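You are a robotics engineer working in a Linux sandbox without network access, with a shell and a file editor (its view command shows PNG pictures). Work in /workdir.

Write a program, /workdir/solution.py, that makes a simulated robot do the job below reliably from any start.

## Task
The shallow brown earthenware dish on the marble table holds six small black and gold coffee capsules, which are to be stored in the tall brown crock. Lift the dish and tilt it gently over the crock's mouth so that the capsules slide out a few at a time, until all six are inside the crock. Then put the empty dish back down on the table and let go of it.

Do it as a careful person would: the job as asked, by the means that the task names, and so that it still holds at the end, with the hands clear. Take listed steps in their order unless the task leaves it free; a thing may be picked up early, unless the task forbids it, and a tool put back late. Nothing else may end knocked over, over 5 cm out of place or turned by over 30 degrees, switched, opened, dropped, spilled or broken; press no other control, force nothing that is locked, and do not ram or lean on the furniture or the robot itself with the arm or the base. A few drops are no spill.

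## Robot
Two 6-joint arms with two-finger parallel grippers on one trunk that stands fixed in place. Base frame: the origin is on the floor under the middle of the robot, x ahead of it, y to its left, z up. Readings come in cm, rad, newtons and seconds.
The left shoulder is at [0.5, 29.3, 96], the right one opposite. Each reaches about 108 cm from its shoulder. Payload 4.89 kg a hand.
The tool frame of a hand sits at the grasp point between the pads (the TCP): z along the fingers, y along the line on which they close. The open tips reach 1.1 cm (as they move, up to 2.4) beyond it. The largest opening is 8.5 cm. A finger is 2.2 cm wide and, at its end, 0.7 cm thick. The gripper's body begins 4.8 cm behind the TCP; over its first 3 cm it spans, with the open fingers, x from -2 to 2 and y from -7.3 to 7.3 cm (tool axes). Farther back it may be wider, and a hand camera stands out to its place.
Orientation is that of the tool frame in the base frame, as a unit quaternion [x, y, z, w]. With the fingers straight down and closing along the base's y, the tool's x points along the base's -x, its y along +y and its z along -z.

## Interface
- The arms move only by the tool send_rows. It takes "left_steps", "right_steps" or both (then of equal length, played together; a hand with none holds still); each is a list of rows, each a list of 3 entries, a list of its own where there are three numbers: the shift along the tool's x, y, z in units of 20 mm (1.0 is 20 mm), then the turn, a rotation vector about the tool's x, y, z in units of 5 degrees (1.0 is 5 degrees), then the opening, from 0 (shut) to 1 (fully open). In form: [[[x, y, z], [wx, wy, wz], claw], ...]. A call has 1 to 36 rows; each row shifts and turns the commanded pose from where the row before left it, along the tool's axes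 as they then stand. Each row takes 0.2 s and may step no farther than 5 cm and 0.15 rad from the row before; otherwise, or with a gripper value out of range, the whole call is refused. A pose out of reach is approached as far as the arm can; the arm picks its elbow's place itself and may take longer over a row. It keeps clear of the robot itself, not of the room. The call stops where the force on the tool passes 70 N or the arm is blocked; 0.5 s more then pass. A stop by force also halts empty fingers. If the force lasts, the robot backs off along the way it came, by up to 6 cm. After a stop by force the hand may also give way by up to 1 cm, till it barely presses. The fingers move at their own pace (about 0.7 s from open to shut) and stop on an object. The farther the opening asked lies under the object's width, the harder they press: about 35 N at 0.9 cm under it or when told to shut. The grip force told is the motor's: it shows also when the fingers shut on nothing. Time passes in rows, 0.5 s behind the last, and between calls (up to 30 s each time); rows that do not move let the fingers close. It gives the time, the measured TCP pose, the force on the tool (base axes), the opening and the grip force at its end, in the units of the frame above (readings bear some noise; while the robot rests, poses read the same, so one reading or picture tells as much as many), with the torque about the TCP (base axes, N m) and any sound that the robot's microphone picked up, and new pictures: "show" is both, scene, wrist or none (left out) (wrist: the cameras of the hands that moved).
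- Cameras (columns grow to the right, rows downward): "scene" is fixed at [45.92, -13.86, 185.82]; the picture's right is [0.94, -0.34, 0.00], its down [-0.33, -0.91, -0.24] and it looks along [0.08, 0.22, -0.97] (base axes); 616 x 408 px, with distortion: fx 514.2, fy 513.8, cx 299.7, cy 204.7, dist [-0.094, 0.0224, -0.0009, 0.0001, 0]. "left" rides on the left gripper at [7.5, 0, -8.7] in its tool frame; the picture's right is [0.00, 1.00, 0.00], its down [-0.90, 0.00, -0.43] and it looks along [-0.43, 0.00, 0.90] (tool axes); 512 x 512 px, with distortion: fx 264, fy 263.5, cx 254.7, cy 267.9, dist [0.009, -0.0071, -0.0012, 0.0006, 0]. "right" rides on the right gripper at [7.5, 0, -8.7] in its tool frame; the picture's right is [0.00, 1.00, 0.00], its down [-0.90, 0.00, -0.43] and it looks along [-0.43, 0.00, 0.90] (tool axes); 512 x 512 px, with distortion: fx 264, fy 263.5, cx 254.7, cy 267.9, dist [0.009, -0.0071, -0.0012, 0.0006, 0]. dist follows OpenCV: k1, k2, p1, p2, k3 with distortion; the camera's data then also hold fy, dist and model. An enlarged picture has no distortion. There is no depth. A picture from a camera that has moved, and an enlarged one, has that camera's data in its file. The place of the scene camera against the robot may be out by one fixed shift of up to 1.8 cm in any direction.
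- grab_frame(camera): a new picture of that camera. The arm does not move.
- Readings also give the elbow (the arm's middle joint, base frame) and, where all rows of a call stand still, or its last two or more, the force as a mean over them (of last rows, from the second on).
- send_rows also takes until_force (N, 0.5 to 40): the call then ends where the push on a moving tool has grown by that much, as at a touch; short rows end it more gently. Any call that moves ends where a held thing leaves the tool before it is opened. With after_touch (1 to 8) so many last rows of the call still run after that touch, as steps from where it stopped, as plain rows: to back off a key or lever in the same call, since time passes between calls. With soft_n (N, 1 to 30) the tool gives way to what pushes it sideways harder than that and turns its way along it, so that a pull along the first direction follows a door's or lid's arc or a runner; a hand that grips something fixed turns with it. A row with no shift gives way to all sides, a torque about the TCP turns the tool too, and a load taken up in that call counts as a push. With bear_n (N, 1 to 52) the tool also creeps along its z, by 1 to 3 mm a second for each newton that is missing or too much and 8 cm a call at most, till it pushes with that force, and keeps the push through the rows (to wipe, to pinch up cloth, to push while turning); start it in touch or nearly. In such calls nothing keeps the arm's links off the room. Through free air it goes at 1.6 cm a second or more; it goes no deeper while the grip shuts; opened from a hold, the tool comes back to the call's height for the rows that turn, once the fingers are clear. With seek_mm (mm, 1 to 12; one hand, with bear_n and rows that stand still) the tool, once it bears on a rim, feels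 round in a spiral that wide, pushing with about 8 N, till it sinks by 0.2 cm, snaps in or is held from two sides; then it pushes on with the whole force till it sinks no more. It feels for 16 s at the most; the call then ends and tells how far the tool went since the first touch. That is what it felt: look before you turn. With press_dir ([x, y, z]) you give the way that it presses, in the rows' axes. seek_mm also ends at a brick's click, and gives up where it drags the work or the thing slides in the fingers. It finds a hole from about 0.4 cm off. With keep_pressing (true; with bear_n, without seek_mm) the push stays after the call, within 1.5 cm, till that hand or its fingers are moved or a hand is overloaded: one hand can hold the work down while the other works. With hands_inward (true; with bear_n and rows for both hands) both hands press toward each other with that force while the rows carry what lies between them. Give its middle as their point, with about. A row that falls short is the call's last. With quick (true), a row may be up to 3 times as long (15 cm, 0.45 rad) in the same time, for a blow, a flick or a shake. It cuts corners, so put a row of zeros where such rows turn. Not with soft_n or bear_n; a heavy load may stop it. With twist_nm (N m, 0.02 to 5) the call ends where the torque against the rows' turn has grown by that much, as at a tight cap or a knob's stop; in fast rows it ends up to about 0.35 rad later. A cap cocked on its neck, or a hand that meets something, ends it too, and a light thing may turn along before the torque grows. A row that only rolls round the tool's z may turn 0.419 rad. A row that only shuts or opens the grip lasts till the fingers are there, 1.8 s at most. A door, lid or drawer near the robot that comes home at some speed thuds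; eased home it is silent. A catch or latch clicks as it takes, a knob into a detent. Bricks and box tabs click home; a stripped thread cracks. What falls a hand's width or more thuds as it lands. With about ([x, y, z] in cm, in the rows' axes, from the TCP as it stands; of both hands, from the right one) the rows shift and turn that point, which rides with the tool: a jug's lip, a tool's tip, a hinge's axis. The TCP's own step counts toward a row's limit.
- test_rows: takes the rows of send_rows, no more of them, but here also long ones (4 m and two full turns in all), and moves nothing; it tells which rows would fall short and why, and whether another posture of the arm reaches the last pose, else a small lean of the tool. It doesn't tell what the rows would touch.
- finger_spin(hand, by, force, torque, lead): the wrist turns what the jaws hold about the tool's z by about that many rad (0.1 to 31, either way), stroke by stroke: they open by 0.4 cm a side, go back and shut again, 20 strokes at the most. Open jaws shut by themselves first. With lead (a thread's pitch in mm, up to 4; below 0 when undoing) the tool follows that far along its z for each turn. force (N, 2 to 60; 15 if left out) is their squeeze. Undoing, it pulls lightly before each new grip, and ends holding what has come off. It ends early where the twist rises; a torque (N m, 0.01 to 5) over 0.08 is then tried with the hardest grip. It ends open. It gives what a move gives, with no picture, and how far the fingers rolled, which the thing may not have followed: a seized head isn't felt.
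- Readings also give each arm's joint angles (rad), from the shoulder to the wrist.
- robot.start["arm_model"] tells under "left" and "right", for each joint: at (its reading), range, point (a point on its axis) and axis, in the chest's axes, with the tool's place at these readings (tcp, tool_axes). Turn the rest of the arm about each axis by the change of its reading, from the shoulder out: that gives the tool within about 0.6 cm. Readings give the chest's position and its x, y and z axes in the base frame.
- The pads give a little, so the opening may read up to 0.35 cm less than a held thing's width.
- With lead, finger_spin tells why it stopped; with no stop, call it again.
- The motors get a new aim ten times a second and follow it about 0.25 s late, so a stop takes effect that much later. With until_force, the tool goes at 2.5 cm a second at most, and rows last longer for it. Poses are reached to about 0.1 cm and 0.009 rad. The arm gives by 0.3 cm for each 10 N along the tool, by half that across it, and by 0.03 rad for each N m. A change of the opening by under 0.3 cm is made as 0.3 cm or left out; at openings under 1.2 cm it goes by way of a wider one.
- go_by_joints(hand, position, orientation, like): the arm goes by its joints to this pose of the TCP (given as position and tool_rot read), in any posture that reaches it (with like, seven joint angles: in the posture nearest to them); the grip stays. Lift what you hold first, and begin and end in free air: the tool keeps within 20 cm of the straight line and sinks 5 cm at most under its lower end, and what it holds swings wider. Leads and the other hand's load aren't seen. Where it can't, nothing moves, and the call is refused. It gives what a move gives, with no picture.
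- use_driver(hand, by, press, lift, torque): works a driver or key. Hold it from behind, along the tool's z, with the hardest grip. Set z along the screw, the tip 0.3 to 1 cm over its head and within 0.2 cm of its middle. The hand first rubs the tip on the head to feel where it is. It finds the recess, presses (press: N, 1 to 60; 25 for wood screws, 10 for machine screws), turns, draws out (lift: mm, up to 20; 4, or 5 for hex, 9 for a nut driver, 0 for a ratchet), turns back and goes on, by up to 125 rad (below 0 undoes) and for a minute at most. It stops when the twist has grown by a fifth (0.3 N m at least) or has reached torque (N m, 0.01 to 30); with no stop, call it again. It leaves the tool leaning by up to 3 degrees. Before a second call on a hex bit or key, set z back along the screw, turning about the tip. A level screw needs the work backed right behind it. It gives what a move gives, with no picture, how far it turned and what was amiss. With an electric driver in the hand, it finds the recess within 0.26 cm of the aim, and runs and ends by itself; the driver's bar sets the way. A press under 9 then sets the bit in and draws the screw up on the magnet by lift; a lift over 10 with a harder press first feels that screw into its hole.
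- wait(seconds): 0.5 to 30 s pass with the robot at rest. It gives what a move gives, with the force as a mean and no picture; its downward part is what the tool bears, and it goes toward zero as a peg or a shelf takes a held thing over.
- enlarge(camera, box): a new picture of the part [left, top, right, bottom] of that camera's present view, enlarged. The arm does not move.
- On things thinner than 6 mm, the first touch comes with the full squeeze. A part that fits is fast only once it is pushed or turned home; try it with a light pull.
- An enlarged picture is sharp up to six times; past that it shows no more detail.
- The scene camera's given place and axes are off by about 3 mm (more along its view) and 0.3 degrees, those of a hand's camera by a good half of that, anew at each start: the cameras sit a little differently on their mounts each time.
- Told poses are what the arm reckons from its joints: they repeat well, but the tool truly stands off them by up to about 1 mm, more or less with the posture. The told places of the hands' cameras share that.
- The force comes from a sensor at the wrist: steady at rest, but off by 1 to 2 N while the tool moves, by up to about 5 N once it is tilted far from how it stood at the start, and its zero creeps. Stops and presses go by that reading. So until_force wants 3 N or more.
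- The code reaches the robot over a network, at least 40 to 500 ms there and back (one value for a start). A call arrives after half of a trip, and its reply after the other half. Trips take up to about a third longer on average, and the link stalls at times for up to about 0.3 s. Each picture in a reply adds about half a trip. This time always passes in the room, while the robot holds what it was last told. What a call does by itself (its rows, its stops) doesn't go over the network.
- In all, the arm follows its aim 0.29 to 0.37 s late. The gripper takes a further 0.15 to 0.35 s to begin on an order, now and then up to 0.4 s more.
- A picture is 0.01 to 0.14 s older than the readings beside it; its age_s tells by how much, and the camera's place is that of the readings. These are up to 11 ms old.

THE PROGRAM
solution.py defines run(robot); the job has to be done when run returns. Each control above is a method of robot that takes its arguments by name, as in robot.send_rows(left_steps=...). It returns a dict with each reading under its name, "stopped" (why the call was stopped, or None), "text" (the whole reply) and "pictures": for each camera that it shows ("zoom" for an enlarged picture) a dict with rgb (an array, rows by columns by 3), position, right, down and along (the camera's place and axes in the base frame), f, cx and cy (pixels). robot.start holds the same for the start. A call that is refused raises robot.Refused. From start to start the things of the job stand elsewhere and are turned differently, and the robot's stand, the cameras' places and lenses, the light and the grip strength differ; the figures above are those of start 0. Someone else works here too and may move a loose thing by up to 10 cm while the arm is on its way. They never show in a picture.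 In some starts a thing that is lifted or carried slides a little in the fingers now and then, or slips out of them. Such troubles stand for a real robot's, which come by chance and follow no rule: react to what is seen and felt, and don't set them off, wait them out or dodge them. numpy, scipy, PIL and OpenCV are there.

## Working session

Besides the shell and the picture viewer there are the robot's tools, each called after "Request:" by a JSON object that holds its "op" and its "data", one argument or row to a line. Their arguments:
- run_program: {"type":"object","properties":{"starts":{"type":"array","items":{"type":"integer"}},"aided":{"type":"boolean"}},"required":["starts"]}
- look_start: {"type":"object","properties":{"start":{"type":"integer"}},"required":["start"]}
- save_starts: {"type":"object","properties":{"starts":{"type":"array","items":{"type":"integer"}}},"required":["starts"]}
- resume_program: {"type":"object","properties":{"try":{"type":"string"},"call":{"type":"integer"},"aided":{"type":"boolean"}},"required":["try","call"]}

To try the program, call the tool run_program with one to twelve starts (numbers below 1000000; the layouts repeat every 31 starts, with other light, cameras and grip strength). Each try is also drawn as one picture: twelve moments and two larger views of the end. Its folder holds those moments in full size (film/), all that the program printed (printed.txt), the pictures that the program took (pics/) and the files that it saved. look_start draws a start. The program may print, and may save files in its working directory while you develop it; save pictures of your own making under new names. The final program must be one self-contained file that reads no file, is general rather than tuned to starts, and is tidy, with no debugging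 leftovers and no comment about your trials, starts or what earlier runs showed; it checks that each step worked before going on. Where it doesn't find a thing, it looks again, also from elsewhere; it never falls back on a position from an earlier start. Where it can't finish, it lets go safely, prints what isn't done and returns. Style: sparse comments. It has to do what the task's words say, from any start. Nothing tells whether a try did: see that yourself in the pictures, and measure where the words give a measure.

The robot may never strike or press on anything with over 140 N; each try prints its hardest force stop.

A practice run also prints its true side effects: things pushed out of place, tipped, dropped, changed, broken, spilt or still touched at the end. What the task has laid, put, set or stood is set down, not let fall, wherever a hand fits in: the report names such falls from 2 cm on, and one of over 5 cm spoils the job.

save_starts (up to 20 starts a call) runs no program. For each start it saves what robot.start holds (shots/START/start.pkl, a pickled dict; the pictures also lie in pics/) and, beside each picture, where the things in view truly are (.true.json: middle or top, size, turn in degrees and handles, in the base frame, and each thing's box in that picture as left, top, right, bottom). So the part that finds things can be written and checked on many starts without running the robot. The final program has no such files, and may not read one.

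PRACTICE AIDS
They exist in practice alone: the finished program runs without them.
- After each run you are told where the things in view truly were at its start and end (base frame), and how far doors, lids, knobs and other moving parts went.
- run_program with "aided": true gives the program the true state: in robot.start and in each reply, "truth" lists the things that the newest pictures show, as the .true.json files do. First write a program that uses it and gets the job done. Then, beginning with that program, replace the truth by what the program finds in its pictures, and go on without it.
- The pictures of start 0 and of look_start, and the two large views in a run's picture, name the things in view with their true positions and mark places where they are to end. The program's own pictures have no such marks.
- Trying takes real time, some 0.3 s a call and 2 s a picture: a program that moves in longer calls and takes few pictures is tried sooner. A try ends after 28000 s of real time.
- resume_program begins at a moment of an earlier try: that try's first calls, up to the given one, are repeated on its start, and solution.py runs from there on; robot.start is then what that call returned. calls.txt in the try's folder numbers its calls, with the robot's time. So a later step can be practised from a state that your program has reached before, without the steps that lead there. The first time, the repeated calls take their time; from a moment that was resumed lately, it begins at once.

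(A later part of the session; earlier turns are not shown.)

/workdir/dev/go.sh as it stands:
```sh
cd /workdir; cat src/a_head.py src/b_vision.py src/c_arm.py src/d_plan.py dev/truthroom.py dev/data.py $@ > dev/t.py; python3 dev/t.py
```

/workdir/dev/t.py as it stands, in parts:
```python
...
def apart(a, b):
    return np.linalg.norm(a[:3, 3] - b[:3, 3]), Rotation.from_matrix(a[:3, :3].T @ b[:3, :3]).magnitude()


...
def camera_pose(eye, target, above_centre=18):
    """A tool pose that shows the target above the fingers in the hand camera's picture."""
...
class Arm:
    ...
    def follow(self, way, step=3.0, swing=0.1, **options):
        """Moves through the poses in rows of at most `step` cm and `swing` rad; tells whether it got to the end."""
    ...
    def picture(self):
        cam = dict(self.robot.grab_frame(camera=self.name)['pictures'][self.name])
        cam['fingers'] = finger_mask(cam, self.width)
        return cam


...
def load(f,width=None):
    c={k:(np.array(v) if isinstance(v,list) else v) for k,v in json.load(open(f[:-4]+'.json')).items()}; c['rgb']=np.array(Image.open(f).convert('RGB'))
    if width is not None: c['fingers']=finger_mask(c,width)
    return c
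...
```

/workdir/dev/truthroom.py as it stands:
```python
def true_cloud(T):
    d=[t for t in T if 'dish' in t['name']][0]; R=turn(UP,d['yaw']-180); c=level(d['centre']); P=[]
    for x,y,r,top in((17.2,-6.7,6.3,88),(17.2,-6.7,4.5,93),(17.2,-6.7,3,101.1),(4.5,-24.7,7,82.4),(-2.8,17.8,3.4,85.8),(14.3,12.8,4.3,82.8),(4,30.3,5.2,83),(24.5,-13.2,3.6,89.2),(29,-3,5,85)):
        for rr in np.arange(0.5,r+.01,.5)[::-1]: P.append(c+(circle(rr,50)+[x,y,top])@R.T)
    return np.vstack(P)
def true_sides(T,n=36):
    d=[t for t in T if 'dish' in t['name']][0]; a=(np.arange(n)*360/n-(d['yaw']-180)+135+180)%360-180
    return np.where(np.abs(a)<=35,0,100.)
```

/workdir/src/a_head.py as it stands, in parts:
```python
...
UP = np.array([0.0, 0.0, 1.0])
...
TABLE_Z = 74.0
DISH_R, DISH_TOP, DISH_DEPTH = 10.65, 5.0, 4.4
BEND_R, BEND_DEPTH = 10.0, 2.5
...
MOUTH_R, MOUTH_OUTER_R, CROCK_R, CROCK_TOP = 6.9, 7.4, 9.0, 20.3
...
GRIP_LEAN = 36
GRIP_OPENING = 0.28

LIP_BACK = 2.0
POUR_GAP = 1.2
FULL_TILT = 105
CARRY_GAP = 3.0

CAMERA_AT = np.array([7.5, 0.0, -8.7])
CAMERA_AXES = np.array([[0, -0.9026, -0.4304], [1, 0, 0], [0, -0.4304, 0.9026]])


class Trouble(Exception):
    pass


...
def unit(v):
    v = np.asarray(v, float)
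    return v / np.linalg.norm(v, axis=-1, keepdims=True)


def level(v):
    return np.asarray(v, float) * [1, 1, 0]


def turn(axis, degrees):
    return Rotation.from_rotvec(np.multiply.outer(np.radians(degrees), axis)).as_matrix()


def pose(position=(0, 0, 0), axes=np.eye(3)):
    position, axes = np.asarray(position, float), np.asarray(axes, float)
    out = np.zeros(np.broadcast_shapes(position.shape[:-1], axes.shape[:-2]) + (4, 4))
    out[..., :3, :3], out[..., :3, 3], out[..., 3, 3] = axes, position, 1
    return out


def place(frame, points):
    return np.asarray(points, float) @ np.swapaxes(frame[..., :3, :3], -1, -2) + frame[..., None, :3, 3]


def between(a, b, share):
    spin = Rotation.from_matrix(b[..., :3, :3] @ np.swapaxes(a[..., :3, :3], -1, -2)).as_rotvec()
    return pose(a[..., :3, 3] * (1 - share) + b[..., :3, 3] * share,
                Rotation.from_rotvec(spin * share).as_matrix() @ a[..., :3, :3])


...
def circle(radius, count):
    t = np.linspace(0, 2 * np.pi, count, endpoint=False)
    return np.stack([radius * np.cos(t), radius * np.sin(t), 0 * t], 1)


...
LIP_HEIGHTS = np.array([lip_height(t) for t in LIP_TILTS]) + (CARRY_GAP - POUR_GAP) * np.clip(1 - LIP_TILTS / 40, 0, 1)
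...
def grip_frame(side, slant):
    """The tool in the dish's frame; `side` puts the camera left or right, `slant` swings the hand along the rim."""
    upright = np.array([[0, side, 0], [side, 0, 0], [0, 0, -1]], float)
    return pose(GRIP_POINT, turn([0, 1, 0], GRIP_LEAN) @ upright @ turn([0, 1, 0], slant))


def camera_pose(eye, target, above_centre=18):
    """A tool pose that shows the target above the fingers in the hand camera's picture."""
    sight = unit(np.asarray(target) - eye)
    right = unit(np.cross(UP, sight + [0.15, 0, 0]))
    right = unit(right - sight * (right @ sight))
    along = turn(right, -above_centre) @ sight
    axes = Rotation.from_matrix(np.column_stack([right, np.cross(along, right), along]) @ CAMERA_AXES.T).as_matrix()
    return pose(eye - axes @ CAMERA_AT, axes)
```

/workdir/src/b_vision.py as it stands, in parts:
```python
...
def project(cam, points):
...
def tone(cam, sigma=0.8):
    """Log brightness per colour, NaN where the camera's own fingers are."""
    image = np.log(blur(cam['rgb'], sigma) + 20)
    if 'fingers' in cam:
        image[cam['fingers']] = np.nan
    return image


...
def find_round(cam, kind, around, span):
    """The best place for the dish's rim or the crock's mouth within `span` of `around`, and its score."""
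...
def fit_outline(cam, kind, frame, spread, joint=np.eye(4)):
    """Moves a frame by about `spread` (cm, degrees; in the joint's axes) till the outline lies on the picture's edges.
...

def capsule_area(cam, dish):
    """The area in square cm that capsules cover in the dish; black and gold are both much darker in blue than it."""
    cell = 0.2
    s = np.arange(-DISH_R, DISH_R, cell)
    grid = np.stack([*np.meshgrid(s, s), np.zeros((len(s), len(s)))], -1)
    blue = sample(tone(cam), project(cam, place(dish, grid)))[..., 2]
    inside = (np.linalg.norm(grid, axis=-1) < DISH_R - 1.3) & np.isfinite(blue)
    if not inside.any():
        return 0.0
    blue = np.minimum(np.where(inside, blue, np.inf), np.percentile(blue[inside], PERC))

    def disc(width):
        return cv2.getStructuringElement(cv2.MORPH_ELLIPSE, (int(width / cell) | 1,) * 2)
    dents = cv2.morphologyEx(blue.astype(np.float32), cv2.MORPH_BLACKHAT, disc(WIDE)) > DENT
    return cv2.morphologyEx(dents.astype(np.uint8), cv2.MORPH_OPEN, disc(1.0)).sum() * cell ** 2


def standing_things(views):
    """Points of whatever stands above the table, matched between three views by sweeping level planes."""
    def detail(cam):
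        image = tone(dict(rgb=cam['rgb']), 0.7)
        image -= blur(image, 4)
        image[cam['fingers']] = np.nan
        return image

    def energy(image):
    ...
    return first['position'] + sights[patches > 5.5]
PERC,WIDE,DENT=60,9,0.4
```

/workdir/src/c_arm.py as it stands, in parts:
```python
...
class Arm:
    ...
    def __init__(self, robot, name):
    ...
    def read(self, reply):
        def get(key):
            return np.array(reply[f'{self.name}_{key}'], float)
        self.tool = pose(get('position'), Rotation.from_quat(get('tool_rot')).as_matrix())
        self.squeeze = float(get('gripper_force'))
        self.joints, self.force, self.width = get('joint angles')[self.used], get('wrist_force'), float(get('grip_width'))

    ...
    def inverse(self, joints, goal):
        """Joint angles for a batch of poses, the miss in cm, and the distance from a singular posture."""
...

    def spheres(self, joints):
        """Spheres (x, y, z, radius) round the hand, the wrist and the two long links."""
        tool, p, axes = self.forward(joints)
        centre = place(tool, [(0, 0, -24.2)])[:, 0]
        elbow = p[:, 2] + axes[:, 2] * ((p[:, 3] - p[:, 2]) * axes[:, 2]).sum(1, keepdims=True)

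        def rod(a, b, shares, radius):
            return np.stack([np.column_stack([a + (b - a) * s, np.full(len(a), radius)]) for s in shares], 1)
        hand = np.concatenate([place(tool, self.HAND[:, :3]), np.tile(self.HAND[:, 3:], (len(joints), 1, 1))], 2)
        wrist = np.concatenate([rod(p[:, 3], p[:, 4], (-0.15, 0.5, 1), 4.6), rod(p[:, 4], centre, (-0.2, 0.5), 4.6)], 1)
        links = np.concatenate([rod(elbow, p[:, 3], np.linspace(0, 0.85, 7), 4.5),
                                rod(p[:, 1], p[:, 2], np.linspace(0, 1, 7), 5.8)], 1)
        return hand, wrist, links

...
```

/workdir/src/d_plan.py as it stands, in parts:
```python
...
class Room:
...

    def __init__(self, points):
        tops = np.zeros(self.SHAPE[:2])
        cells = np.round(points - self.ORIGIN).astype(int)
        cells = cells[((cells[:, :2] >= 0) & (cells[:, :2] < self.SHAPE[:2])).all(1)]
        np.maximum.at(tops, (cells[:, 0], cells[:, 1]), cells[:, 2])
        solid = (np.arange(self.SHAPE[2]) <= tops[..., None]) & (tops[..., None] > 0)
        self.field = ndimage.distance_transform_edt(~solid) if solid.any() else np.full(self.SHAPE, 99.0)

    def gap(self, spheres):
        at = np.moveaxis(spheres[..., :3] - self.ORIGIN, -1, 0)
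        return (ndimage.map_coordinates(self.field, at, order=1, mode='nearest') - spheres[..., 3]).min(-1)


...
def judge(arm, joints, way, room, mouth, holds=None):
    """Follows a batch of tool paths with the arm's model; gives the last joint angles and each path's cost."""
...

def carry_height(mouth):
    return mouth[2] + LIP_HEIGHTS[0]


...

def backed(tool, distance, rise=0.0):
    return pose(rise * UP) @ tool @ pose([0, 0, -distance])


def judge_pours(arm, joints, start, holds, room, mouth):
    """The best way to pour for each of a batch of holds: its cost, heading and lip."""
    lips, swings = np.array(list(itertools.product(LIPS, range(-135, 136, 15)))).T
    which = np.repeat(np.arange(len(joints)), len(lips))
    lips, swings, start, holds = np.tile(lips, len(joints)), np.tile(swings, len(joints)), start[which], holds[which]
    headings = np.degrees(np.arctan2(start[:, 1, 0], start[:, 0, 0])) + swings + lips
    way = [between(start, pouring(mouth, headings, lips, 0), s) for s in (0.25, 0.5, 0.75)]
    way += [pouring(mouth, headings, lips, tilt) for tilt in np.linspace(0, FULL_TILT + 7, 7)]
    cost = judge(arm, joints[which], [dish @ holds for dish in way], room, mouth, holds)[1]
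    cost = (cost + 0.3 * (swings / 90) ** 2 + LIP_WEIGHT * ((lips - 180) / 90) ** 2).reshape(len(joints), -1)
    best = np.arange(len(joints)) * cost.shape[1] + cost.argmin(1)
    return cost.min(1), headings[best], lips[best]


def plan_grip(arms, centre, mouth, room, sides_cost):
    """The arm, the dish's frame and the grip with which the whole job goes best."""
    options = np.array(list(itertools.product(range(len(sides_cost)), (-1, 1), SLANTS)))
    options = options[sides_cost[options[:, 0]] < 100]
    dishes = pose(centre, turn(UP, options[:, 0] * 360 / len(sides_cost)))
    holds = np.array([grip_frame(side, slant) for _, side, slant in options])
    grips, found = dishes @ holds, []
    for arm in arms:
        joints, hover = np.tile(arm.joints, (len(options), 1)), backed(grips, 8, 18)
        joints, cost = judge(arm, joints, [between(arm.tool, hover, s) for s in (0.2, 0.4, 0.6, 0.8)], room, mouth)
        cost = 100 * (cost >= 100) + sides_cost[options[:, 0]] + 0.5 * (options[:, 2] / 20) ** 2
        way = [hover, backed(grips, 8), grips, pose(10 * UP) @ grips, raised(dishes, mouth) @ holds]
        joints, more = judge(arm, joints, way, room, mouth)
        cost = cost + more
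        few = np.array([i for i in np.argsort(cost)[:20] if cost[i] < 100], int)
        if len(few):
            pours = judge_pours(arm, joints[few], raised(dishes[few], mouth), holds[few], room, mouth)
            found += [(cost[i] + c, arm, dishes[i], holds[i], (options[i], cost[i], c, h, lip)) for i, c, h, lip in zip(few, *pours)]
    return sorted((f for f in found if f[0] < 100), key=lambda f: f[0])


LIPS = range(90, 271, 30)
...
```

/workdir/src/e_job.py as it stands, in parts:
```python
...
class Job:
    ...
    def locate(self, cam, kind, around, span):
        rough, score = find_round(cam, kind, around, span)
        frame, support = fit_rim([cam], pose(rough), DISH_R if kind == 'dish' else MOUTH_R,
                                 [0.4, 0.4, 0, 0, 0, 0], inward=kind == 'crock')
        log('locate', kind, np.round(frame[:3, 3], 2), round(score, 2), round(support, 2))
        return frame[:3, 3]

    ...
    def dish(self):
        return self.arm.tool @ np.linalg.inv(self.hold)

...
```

View /workdir/dev/a.png

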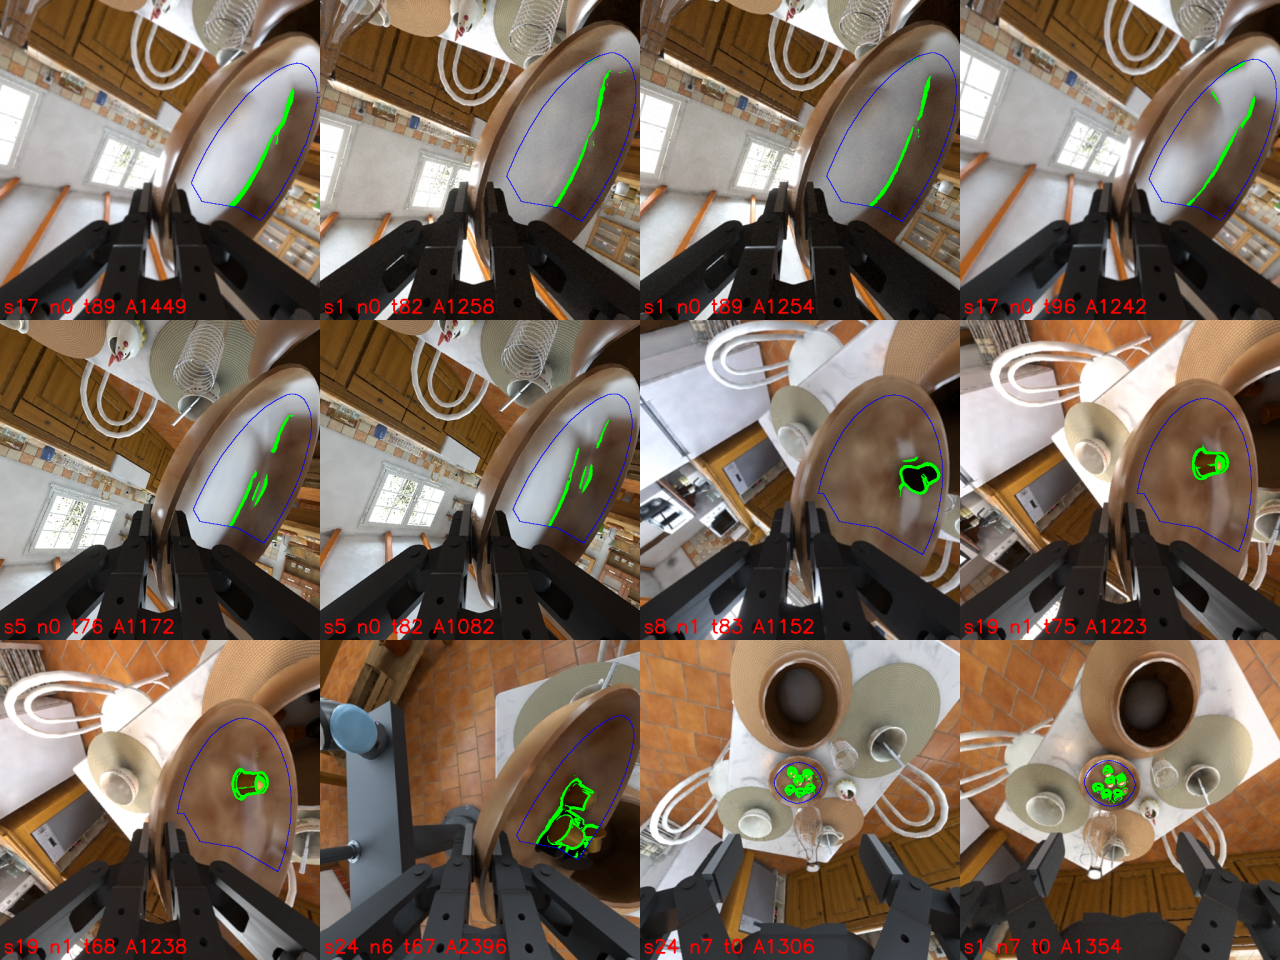

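```bash
cd /workdir && sed -i 's/^for k in (dict().*/for k in (dict(P=25,TH=.08),dict(P=25,TH=.1),dict(P=35,TH=.1),dict(P=30,TH=.08),dict(P=30,TH=.12),dict(P=20,TH=.08),dict(P=30,TH=.1,M=.8,E=5)):/' dev/t17.py && bash dev/go.sh dev/t17.py
```

```text
{'P': 25, 'TH': 0.08} empty tilted [ 2  3  8 34] empty level [13 15 26 27] one [885 966 973 984] two [1045 1745 1834 1962] six [857 916 923] top [815 826 827]
{'P': 25, 'TH': 0.1} empty tilted [0 0 0 8] empty level [ 0  2  3 11] one [750 799 831 844] two [ 839 1323 1363 1606] six [596 609 647] top [674 678 723]
{'P': 35, 'TH': 0.1} empty tilted [  2   8  24 254] empty level [18 20 24 46] one [765 809 857 869] two [ 946 1366 1667 1669] six [1123 1254 1273] top [793 801 839]
{'P': 30, 'TH': 0.08} empty tilted [ 9 32 34 60] empty level [31 33 42 57] one [900 982 988 996] two [1103 1794 2002 2012] six [1268 1290 1320] top [880 893 902]
{'P': 30, 'TH': 0.12} empty tilted [0 0 0 0] empty level [0 0 0 1] one [648 680 714 725] two [ 703 1029 1143 1396] six [672 745 748] top [595 606 642]
{'P': 20, 'TH': 0.08} empty tilted [ 1  3  5 32] empty level [ 9 10 12 20] one [866 950 952 967] two [ 903 1595 1626 1906] six [ 14 204 283] top [721 738 742]
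{'P': 30, 'TH': 0.1, 'M': 0.8, 'E': 5} empty tilted [ 1  4  8 27] empty level [12 13 18 46] one [756 804 844 857] two [1062 1429 1628 1661] six [1168 1192 1270] top [797 802 841]
```

```bash
cd /workdir && cp -r src src_old && python3 - <<'EOF'
import re
s=open('src/b_vision.py').read()
a=s.index('def capsule_area'); b=s.index('def standing_things')
s=s[:a]+'''def locate(cam, kind, around, span):
    """The middle of the dish's rim or of the crock's mouth, or None where the picture does not show it."""
    rough, score = find_round(cam, kind, around, span)
    if score < LEAST_SCORE[kind]:
        return None
    frame, support, _ = fit_outline(cam, kind, pose(rough), [0.5, 0.5, 0, 0, 0, 0])
    return frame[:3, 3] if support > 0.4 else None


def holds_capsules(cam, dish):
    """Black and gold both make sharp edges that are darker in blue than the dish, which glare and shade do not."""
    blue = tone(cam, 1.2)[..., 2]
    rim = project(cam, place(dish, circle(DISH_R - 1.2, 48))).astype(np.int32)
    inside = cv2.fillPoly(np.zeros(blue.shape, np.uint8), [rim], 1) * np.isfinite(blue)
    inside = cv2.erode(inside, np.ones((5, 5))) > 0
    if not inside.any():
        return False
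    slope = np.hypot(*np.gradient(np.minimum(blue, np.percentile(blue[inside], 30))))
    return (slope[inside] > 0.1).sum() * np.linalg.norm(dish[:3, 3] - cam['position']) / cam['f'] > 15


'''+s[b:]
s=s.replace('PERC,WIDE,DENT=60,9,0.4','')
open('src/b_vision.py','w').write(s.rstrip('\n')+'\n')

s=open('src/a_head.py').read()
s=s.replace('''GRIP_OPENING = 0.28

LIP_BACK = 2.0
POUR_GAP = 1.2
FULL_TILT = 105
CARRY_GAP = 3.0
''','''GRIP_OPENING = 0.28
GRIP_SLANTS = (-20, 0, 20)

LIP_BACK = 2.0
POUR_GAP = 1.2
CARRY_GAP = 3.0
POUR_STAGES = (20, 35, 45, 55, 62, 69, 76, 83, 90, 97, 105)
MOST_TILT = 112

ATTEMPTS = 6
HEIGHTS = {'dish': TABLE_Z + DISH_TOP, 'crock': TABLE_Z + CROCK_TOP}
LEAST_SCORE = {'dish': 0.2, 'crock': 0.3}
''')
s=s.replace('DISH_R, DISH_TOP, DISH_DEPTH = 10.65, 5.0, 4.4','DISH_R, DISH_TOP = 10.65, 5.0')
s=s.replace('''class Trouble(Exception):
    pass
''','''class Setback(Exception):
    """A step went wrong in a way that a fresh attempt can mend."""


class Trouble(Exception):
    """The job cannot be finished."""
''')
s=s.replace('above_centre=18','above_centre=14')
open('src/a_head.py','w').write(s)

s=open('src/c_arm.py').read()
s=s.replace('''    def spheres(self, joints):''','''    def reaches(self, goal):
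        joints = self.joints[None]
        for share in np.linspace(0.2, 1, 5):
            joints, miss, ease = self.inverse(joints, between(self.tool, goal, share)[None])
        return miss[0] < 0.5 and ease[0] > 0.15

    def spheres(self, joints):''')
s=s.replace("        self.squeeze = float(get('gripper_force'))\n","")
s=s.replace("        self.joints, self.force, self.width = get('joint angles')[self.used], get('wrist_force'), float(get('grip_width'))","        self.joints, self.width = get('joint angles')[self.used], float(get('grip_width'))")
open('src/c_arm.py','w').write(s)

s=open('src/d_plan.py').read()
a=s.index('    def __init__(self, points):'); b=s.index('    def gap(self, spheres):')
s=s[:a]+'''    def __init__(self, points, centre, mouth):
        on_dish = (np.linalg.norm(level(points - centre), axis=1) < DISH_R + 1.8) & (points[:, 2] < centre[2] + 3)
        on_crock = np.linalg.norm(level(points - mouth), axis=1) < CROCK_R + 2
        cells = np.round(points[~on_dish & ~on_crock] - self.ORIGIN).astype(int)
        cells = cells[((cells[:, :2] >= 0) & (cells[:, :2] < self.SHAPE[:2])).all(1)]
        tops = np.zeros(self.SHAPE[:2])
        np.maximum.at(tops, (cells[:, 0], cells[:, 1]), cells[:, 2])

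        # A tall glass vessel may show only its neck, so it is taken to widen below.
        off = np.hypot(*np.mgrid[-4:5, -4:5])
        tops = np.maximum(tops, ndimage.grey_dilation(tops * (tops > 15), footprint=off <= 4, structure=-3 * off))
        solid = (np.arange(self.SHAPE[2]) <= tops[..., None]) & (tops[..., None] > 0)
        self.field = ndimage.distance_transform_edt(~solid) if solid.any() else np.full(self.SHAPE, 99.0)

'''+s[b:]
a=s.index('def carry_height'); b=s.index('def backed')
s=s[:a]+'''def aside(dish, mouth, distance):
    """The dish drawn a little towards the hand and the crock, where there is room."""
    return pose(distance * unit(level(dish[..., :3, 0]) + unit(level(mouth - dish[..., :3, 3])))) @ dish


def raised(dish, mouth):
    return pose((mouth[2] + LIP_HEIGHTS[0] - HEIGHTS['dish']) * UP) @ aside(dish, mouth, 2)


'''+s[b:]
s=s.replace('itertools.product(LIPS, range','itertools.product(range(90, 271, 30), range').replace('LIP_WEIGHT *','1.5 *').replace('FULL_TILT + 7','MOST_TILT')
a=s.index('def plan_grip')
s=s[:a]+'''def plan_grip(arms, centre, mouth, room, failed):
    """The arm, the dish's frame and the hold with which the whole job goes best, away from grips that failed."""
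    options = np.array(list(itertools.product(range(0, 360, 10), (-1, 1), GRIP_SLANTS)))
    dishes = pose(centre, turn(UP, options[:, 0]))
    holds = np.array([grip_frame(side, slant) for _, side, slant in options])
    grips, found = dishes @ holds, []
    liking = 0.5 * (options[:, 2] / 20) ** 2 + sum(3 * (dishes[:, :3, 0] @ side > 0.95) for side in failed)
    for arm in arms:
        joints, hover = np.tile(arm.joints, (len(options), 1)), backed(grips, 8, 18)
        joints, cost = judge(arm, joints, [between(arm.tool, hover, s) for s in (0.2, 0.4, 0.6, 0.8)], room, mouth)
        way = [hover, backed(grips, 8), grips, pose(10 * UP) @ grips, raised(dishes, mouth) @ holds]
        joints, more = judge(arm, joints, way, room, mouth)
        cost = 100 * (cost >= 100) + more + liking
        few = [i for i in np.argsort(cost)[:20] if cost[i] < 100]
        if few:
            pours = judge_pours(arm, joints[few], raised(dishes[few], mouth), holds[few], room, mouth)[0]
            found += [(cost[i] + pour, arm, dishes[i], holds[i]) for i, pour in zip(few, pours) if pour < 100]
    if not found:
        raise Setback('no side of the dish has room for a hand')
    return min(found, key=lambda plan: plan[0])[1:]
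'''
open('src/d_plan.py','w').write(s)
EOF
cat dev/truthroom.py; cat dev/t11.py; cat dev/t13.py; cat runs/012_start18/log.txt | cut -c1-170 | head -40; cat runs/012_start14/printed.txt; python3 -c "
import json
for t in json.load(open('shots/0/pics/000_scene.true.json'))['things']: print(t)"
```

```text
def true_cloud(T):
    d=[t for t in T if 'dish' in t['name']][0]; R=turn(UP,d['yaw']-180); c=level(d['centre']); P=[]
    for x,y,r,top in((17.2,-6.7,6.3,88),(17.2,-6.7,4.5,93),(17.2,-6.7,3,101.1),(4.5,-24.7,7,82.4),(-2.8,17.8,3.4,85.8),(14.3,12.8,4.3,82.8),(4,30.3,5.2,83),(24.5,-13.2,3.6,89.2),(29,-3,5,85)):
        for rr in np.arange(0.5,r+.01,.5)[::-1]: P.append(c+(circle(rr,50)+[x,y,top])@R.T)
    return np.vstack(P)
def true_sides(T,n=36):
    d=[t for t in T if 'dish' in t['name']][0]; a=(np.arange(n)*360/n-(d['yaw']-180)+135+180)%360-180
    return np.where(np.abs(a)<=35,0,100.)
O=pickle.load(open('dev/clouds.pkl','rb')); ims=[]
def show(sn,pts):
    T=truth(sn); d=T[0]; R=turn(UP,d['yaw']-180); c=level(d['centre']); q=(pts-c)@R; k=3.2; im=np.full((320,320,3),30,np.uint8)
    uv=lambda p:(int(160-p[1]*k),int(160-p[0]*k))
    q=q[np.argsort(q[:,2])]; q=q[(np.abs(q[:,:2])<49).all(1)]; lut=cv2.applyColorMap(np.arange(256,dtype=np.uint8)[None],cv2.COLORMAP_JET)[0]
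    im[(160-q[:,0]*k).astype(int),(160-q[:,1]*k).astype(int)]=lut[np.clip((q[:,2]-74)/31*255,0,255).astype(int)]
    for x,y,r in((0,0,10.7),(-21.1,14.7,9),(17.2,-6.7,6.3),(4.5,-24.7,7),(-2.8,17.8,3.4),(14.3,12.8,4.3),(4,30.3,5.2),(24.5,-13.2,3.6),(29,-3,5)): cv2.circle(im,uv((x,y)),int(r*k),(160,160,160),1)
    cv2.putText(im,str(sn),(4,16),0,.5,(255,255,255)); return im
def sheet(ims):
    while len(ims)%5: ims.append(ims[0]*0)
    cv2.imwrite('dev/a.png',np.vstack([np.hstack(ims[i:i+5]) for i in range(0,len(ims),5)]))
if __name__=='__main__' and 'NOSHOW' not in globals(): sheet([show(sn,p) for sn,p,_ in O[:23]+O[-2:]])
sheet([show(sn,p[p[:,3]>th,:3]) for th in(0,2,3.5) for sn,p,_ in O[:5]])
cv2.imwrite('dev/a.png',np.vstack([cv2.resize(cv2.imread('dev/b.png'),(1600,400)),cv2.imread('dev/a.png')]))
locate dish [66.56 -7.06 79.  ] 0.49 0.61
locate crock [45.69  7.75 94.3 ] 0.76 0.83
 10.7 survey g0 w8.53 F[-0.9  0.5  0.2] dish[66.9, -6.8, 76.9] t0 err[-0.34 -0.26] crockerr[-0.1 -0.2]
plan right (array([24, -1,  0]), 1.0925198164855054, 0.9312835303414968, 195.0, 240)
locate dish [66.48 -7.11 79.  ] 0.29 0.46
 17.2 pre g0 w2.37 F[-1.3  1.2  0.4] dish[66.9, -6.8, 76.9] t0 err[-0.42 -0.31] crockerr[-0.1 -0.2]
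 25.8 shut g26 w1.27 F[-1.2  1.   2.9] dish[66.5, -7.1, 76.9] t1 err[-0.02 -0.01] crockerr[-0.1 -0.2]
 28.2 track 0.53 g26 w1.27 F[-1.6  1.2 -5.3] err[-0.36 -0.07 -0.15] tilt 2/1 inhand[0.1 7.6 6.3] crockerr[-0.1 -0.2]
 33.5 track 0.36 g26 w1.64 F[-3.   0.6 -3.7] err[ 0.15 -0.61  3.06] tilt 6/12 inhand[0.4 6.2 8.9] crockerr[-0.1 -0.2]
pour 1.9023358359253324 119.99999999999999 180
 39.8 track 0.57 g27 w1.32 F[-0.5 -0.8 -5.3] err[ 0.37 -0.68  0.31] tilt 11/11 inhand[0.5 7.3 8. ] crockerr[-0.1 -0.2]
        in 0 (-8.3 -4.1 3.6 t11) (-11.7 -3.2 3.7 t11) (-6.3 -1.3 2.9 t11) (-9.8 4.3 2.2 t11) (-6.6 2.6 2.2 t11) (-9.4 0.5 2.8 t11)
tilt 20
 45.9 track 0.61 g27 w1.32 F[-0.5 -0.6 -5.1] err[ 0.07 -0.48  0.19] tilt 19/19 inhand[0.5 7.3 8. ] crockerr[-0.1 -0.2]
        in 0 (-9.2 -4.9 4.8 t19) (-12.3 -3.7 5.8 t19) (-7.0 -2.1 4.1 t19) (-9.9 3.8 5.1 t19) (-7.0 2.0 4.1 t19) (-9.9 -0.1 5.0 t19)
tilt 35
 51.0 track 0.32 g27 w0.71 F[ 0.4 -0.6 -5.5] err[ 0.44 -1.48 -1.03] tilt 29/19 inhand[0.7 8.9 5.8] crockerr[-0.1 -0.2]
        in 0 (-7.1 -5.0 8.1 t19) (-10.3 -3.8 9.2 t19) (-5.1 -2.2 7.4 t20) (-8.0 3.6 8.3 t19) (-5.0 1.7 7.3 t19) (-7.9 -0.3 8.3 t19)
tilt 45
 55.2 track 0.38 g27 w0.71 F[ 0.  -0.2 -4.3] err[ 0.03 -1.59 -0.21] tilt 43/36 inhand[0.7 8.9 5.8] crockerr[-0.1 -0.2]
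        in 0 (-6.6 -5.1 6.8 t36) (-9.4 -3.8 8.7 t36) (-4.9 -2.3 5.4 t36) (-7.8 3.6 6.8 t36) (-5.1 1.7 5.1 t36) (-7.5 -0.3 7.0 t36)
tilt 55
 59.2 track 0.31 g27 w0.71 F[-0.4  0.2 -4. ] err[ 0.37 -1.32  0.09] tilt 54/48 inhand[0.7 8.9 5.8] crockerr[-0.1 -0.2]
        in 0 (-6.2 -5.8 6.6 t48) (-8.5 -4.3 8.9 t48) (-4.9 -3.1 4.7 t49) (-6.5 3.9 5.4 t49) (-5.1 0.8 4.2 t48) (-7.0 -0.9 6.7 t48)
tilt 62
 62.7 track 0.31 g25 w0.48 F[-0.3 -0.4 -4.4] err[ 0.49 -1.19  0.68] tilt 62/55 inhand[1.  8.9 6.4] crockerr[-0.1 -0.2]
        in 0 (-4.8 -2.3 4.0 t55) (-5.4 0.1 5.7 t90) (-2.3 -1.1 2.8 t113) (-6.3 4.3 4.5 t55) (-2.8 2.6 2.7 t116) (-4.9 1.2 3.5 t52)
tilt 69
 66.2 track 0.32 g25 w0.48 F[-0.3  0.2 -4.7] err[ 0.49 -1.6   0.69] tilt 71/63 inhand[1.  8.8 6.4] crockerr[-0.1 -0.2]
        in 0 (-4.3 -2.7 4.0 t63) (-4.7 -0.3 5.7 t98) (-1.9 -1.5 2.4 t121) (-5.5 4.0 4.6 t63) (-2.3 2.2 2.3 t122) (-4.4 0.8 3.4 t60)
tilt 76
 69.5 track 0.30 g25 w0.48 F[-0.6  0.1 -4.6] err[ 0.52 -1.55  0.68] tilt 76/68 inhand[1.  8.9 6.4] crockerr[-0.1 -0.2]
        in 0 (-3.1 -3.0 4.1 t68) (-3.3 -0.5 5.8 t103) (-0.9 -1.8 2.3 t126) (-4.4 3.7 4.7 t68) (-1.4 2.0 2.2 t127) (-3.3 0.5 3.5 t66)
tilt 83
 72.8 track 0.29 g25 w0.48 F[-0.7  0.6 -4.8] err[ 0.39 -1.37  0.73] tilt 84/75 inhand[1.1 8.9 6.3] crockerr[-0.1 -0.2]
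        in 0 (-2.4 -2.8 4.0 t75) (-2.4 -0.3 5.6 t110) (-0.5 -1.6 1.9 t133) (-3.7 3.8 4.7 t75) (-1.0 2.1 1.8 t132) (-2.7 0.7 3.4 t73)
tilt 90
 76.0 track 0.29 g25 w0.48 F[-0.8  0.1 -4.7] err[ 0.25 -1.34  0.75] tilt 90/81 inhand[1.  8.9 6.3] crockerr[-0.1 -0.2]
        in 0 (-1.9 -2.9 3.8 t81) (-1.8 -0.5 5.5 t117) (-0.2 -1.7 1.6 t139) (-3.2 3.7 4.7 t81) (-0.7 1.9 1.5 t136) (-2.3 0.5 3.2 t79)
    heard: thud, thud, thud, thud
{'name': 'earthenware dish', 'centre': [78.1, -6.8, 76.9], 'size': [21.6, 21.6, 4.4], 'yaw': 180.0, 'tilt': 0, 'foot_top_z': [74.7, 79.1], 'box': [385, 197, 486, 298]}
{'name': 'salting crock', 'centre': [57.0, 7.9, 84.3], 'size': [18.0, 17.1, 20.0], 'yaw': 180.0, 'tilt': 0, 'foot_top_z': [74.2, 94.4], 'box': [276, 160, 365, 255]}
{'name': 'coffee capsule', 'centre': [83.1, -9.3, 76.5], 'size': [3.7, 3.5, 2.7], 'yaw': 101.0, 'tilt': 0, 'foot_top_z': [75.2, 77.9], 'box': [448, 243, 465, 260]}
{'name': 'coffee capsule', 'centre': [79.7, -11.8, 76.5], 'size': [3.7, 3.5, 2.7], 'yaw': 129.0, 'tilt': 0, 'foot_top_z': [75.2, 77.9], 'box': [439, 259, 456, 276]}
{'name': 'coffee capsule', 'centre': [83.7, -5.2, 76.5], 'size': [3.7, 3.5, 2.7], 'yaw': 177.0, 'tilt': 0, 'foot_top_z': [75.2, 77.9], 'box': [443, 225, 460, 242]}
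{'name': 'coffee capsule', 'centre': [74.1, -6.8, 76.5], 'size': [3.7, 3.5, 2.7], 'yaw': 180.0, 'tilt': 0, 'foot_top_z': [75.2, 77.9], 'box': [406, 247, 423, 263]}
{'name': 'coffee capsule', 'centre': [78.1, -2.8, 76.5], 'size': [3.7, 3.5, 2.7], 'yaw': 180.0, 'tilt': 0, 'foot_top_z': [75.2, 77.9], 'box': [416, 224, 433, 240]}
{'name': 'coffee capsule', 'centre': [78.1, -6.8, 76.5], 'size': [3.7, 3.5, 2.7], 'yaw': 180.0, 'tilt': 0, 'foot_top_z': [75.2, 77.9], 'box': [423, 241, 440, 257]}
```

```bash
cd /workdir && cat > src/e_job.py <<'EOF'

# ---------------------------------------------------------------- the job

class Job:
    def __init__(self, robot):
        self.robot = robot
        self.arms = [Arm(robot, 'left'), Arm(robot, 'right')]
        self.arm, self.hold, self.failed = self.arms[0], None, []
        self.poured = False

    def other(self):
        return self.arms[self.arm is self.arms[0]]

    def dish(self):
        return self.arm.tool @ np.linalg.inv(self.hold)

    def scene(self):
        return self.robot.grab_frame(camera='scene')['pictures']['scene']

    def move(self, way, **options):
        if not self.arm.follow(way, **options):
            raise Setback('the arm was stopped on its way')

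    def park(self, arm):
        """Takes an arm out of the way, with its camera on the table."""
        spot = camera_pose([26, np.sign(arm.base[1]) * 56, 142], [80, 0, 90], 0)
        arm.claw = 1.0
        if apart(arm.tool, spot)[0] > 1 and not arm.follow([spot], step=4):
            raise Setback('an arm could not be parked')

    def use(self, arm):
        self.arm = arm
        self.park(self.other())

    # ------------------------------------------------------------ looking

    def ahead(self, target):
        return unit(unit(level(target - self.arm.base)) + [1, 0, 0])

    def look(self, target, back):
        """A picture of the target from above it and `back` cm short of it, or as near to there as the arm gets."""
        ways = [camera_pose(level(target - (back + more) * self.ahead(target)) + EYE_Z * UP, target)
                for more in range(0, 41, 4)]
        self.arm.claw = 1.0
        self.move([next(filter(self.arm.reaches, ways), ways[-1])], step=4)
        return self.arm.picture()

    def overviews(self):
        yield self.scene()
        for arm in self.arms:
            self.park(arm)
        yield self.scene()
        for x, y in itertools.product((65, 95), (20, -20)):
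            self.use(self.arms[y < 0])
            yield self.look(np.array([x, y, TABLE_Z]), 20)

    def search(self, kind, back, between_arms=None):
        """The place of the dish or the crock, with the close picture that confirms it."""
        for cam in self.overviews():
            rough, score = find_round(cam, kind, np.array([70, 0, HEIGHTS[kind]]), 60)
            if score > LEAST_SCORE[kind]:
                if np.sign(self.arm.base[1]) * rough[1] < -22:
                    self.use(self.other())
                view = self.look(rough, back)
                found = locate(view, kind, rough, 14)
                if found is not None:
                    return found, view
        raise Trouble(f'the {kind} was not found')
EOF
python3 - <<'EOF'
import pickle,numpy as np,json
for s in range(31):
    T=json.load(open(f'/workdir/shots/{s}/pics/000_scene.true.json'))['things']
    c=json.load(open(f'/workdir/shots/{s}/pics/000_scene.json'))
    print(s,T[0]['centre'][:2],T[1]['centre'][:2],T[0]['yaw'],np.round(c['position']))
EOF
```

```text
0 [78.1, -6.8] [57.0, 7.9] 180.0 [ 46. -14. 186.]
1 [75.0, -0.1] [54.0, 14.7] 180.0 [ 57. -18. 185.]
2 [67.0, -11.8] [45.9, 2.9] 180.0 [ 24.  -3. 183.]
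3 [70.0, 4.3] [49.0, 19.0] 180.0 [ 59.  22. 187.]
4 [83.0, -11.8] [61.9, 2.9] 180.0 [ 64.   5. 187.]
5 [70.8, -11.8] [49.7, 2.9] 180.0 [ 68.  10. 185.]
6 [70.0, -24.8] [48.9, -10.1] 180.0 [ 74. -23. 185.]
7 [77.9, -6.8] [56.8, 7.9] 180.0 [ 80.  -9. 184.]
8 [75.0, -13.3] [53.9, 1.4] 180.0 [ 71.  -3. 187.]
9 [67.2, -6.8] [46.1, 7.9] 180.0 [ 43.   4. 187.]
10 [75.0, 0.0] [54.0, 14.8] 180.0 [ 63.  14. 187.]
11 [70.0, -16.4] [48.9, -1.7] 180.0 [ 71.  13. 183.]
12 [75.0, -16.0] [53.9, -1.3] 180.0 [ 62.  -4. 187.]
13 [76.8, 6.8] [97.9, -7.9] 0.0 [ 79.  13. 191.]
14 [75.0, -19.4] [53.9, -4.7] 180.0 [ 66.  -3. 187.]
15 [78.0, -6.8] [56.9, 7.9] 180.0 [ 75. -44. 214.]
16 [65.8, -6.8] [44.7, 7.9] 180.0 [ 77.  -1. 183.]
17 [75.0, -0.5] [54.0, 14.2] 180.0 [ 54. -25. 182.]
18 [66.9, -6.8] [45.8, 7.9] 180.0 [ 50. -22. 185.]
19 [75.0, -15.8] [53.9, -1.1] 180.0 [ 63. -10. 187.]
20 [74.1, -6.8] [53.0, 7.9] 180.0 [ 50. -23. 184.]
21 [80.0, -15.8] [58.9, -1.1] 180.0 [ 85. -28. 183.]
22 [68.6, -11.8] [47.5, 2.9] 180.0 [ 57.   3. 187.]
23 [80.0, 1.1] [58.9, 15.8] 180.0 [ 49.  29. 183.]
24 [96.2, 1.8] [70.9, -2.7] -135.0 [ 80.   1. 193.]
25 [80.0, -31.2] [58.9, -16.5] 180.0 [ 84. -18. 186.]
26 [75.0, -18.0] [53.9, -3.3] 180.0 [ 77. -15. 185.]
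27 [75.1, -6.8] [54.0, 7.9] 180.0 [ 54.   8. 187.]
28 [80.0, 4.0] [59.0, 18.7] 180.0 [ 70.  27. 186.]
29 [96.9, 2.5] [71.6, -2.0] -135.0 [ 84.  16. 192.]
30 [96.9, 2.5] [71.6, -2.0] -135.0 [ 84.   2. 193.]
```

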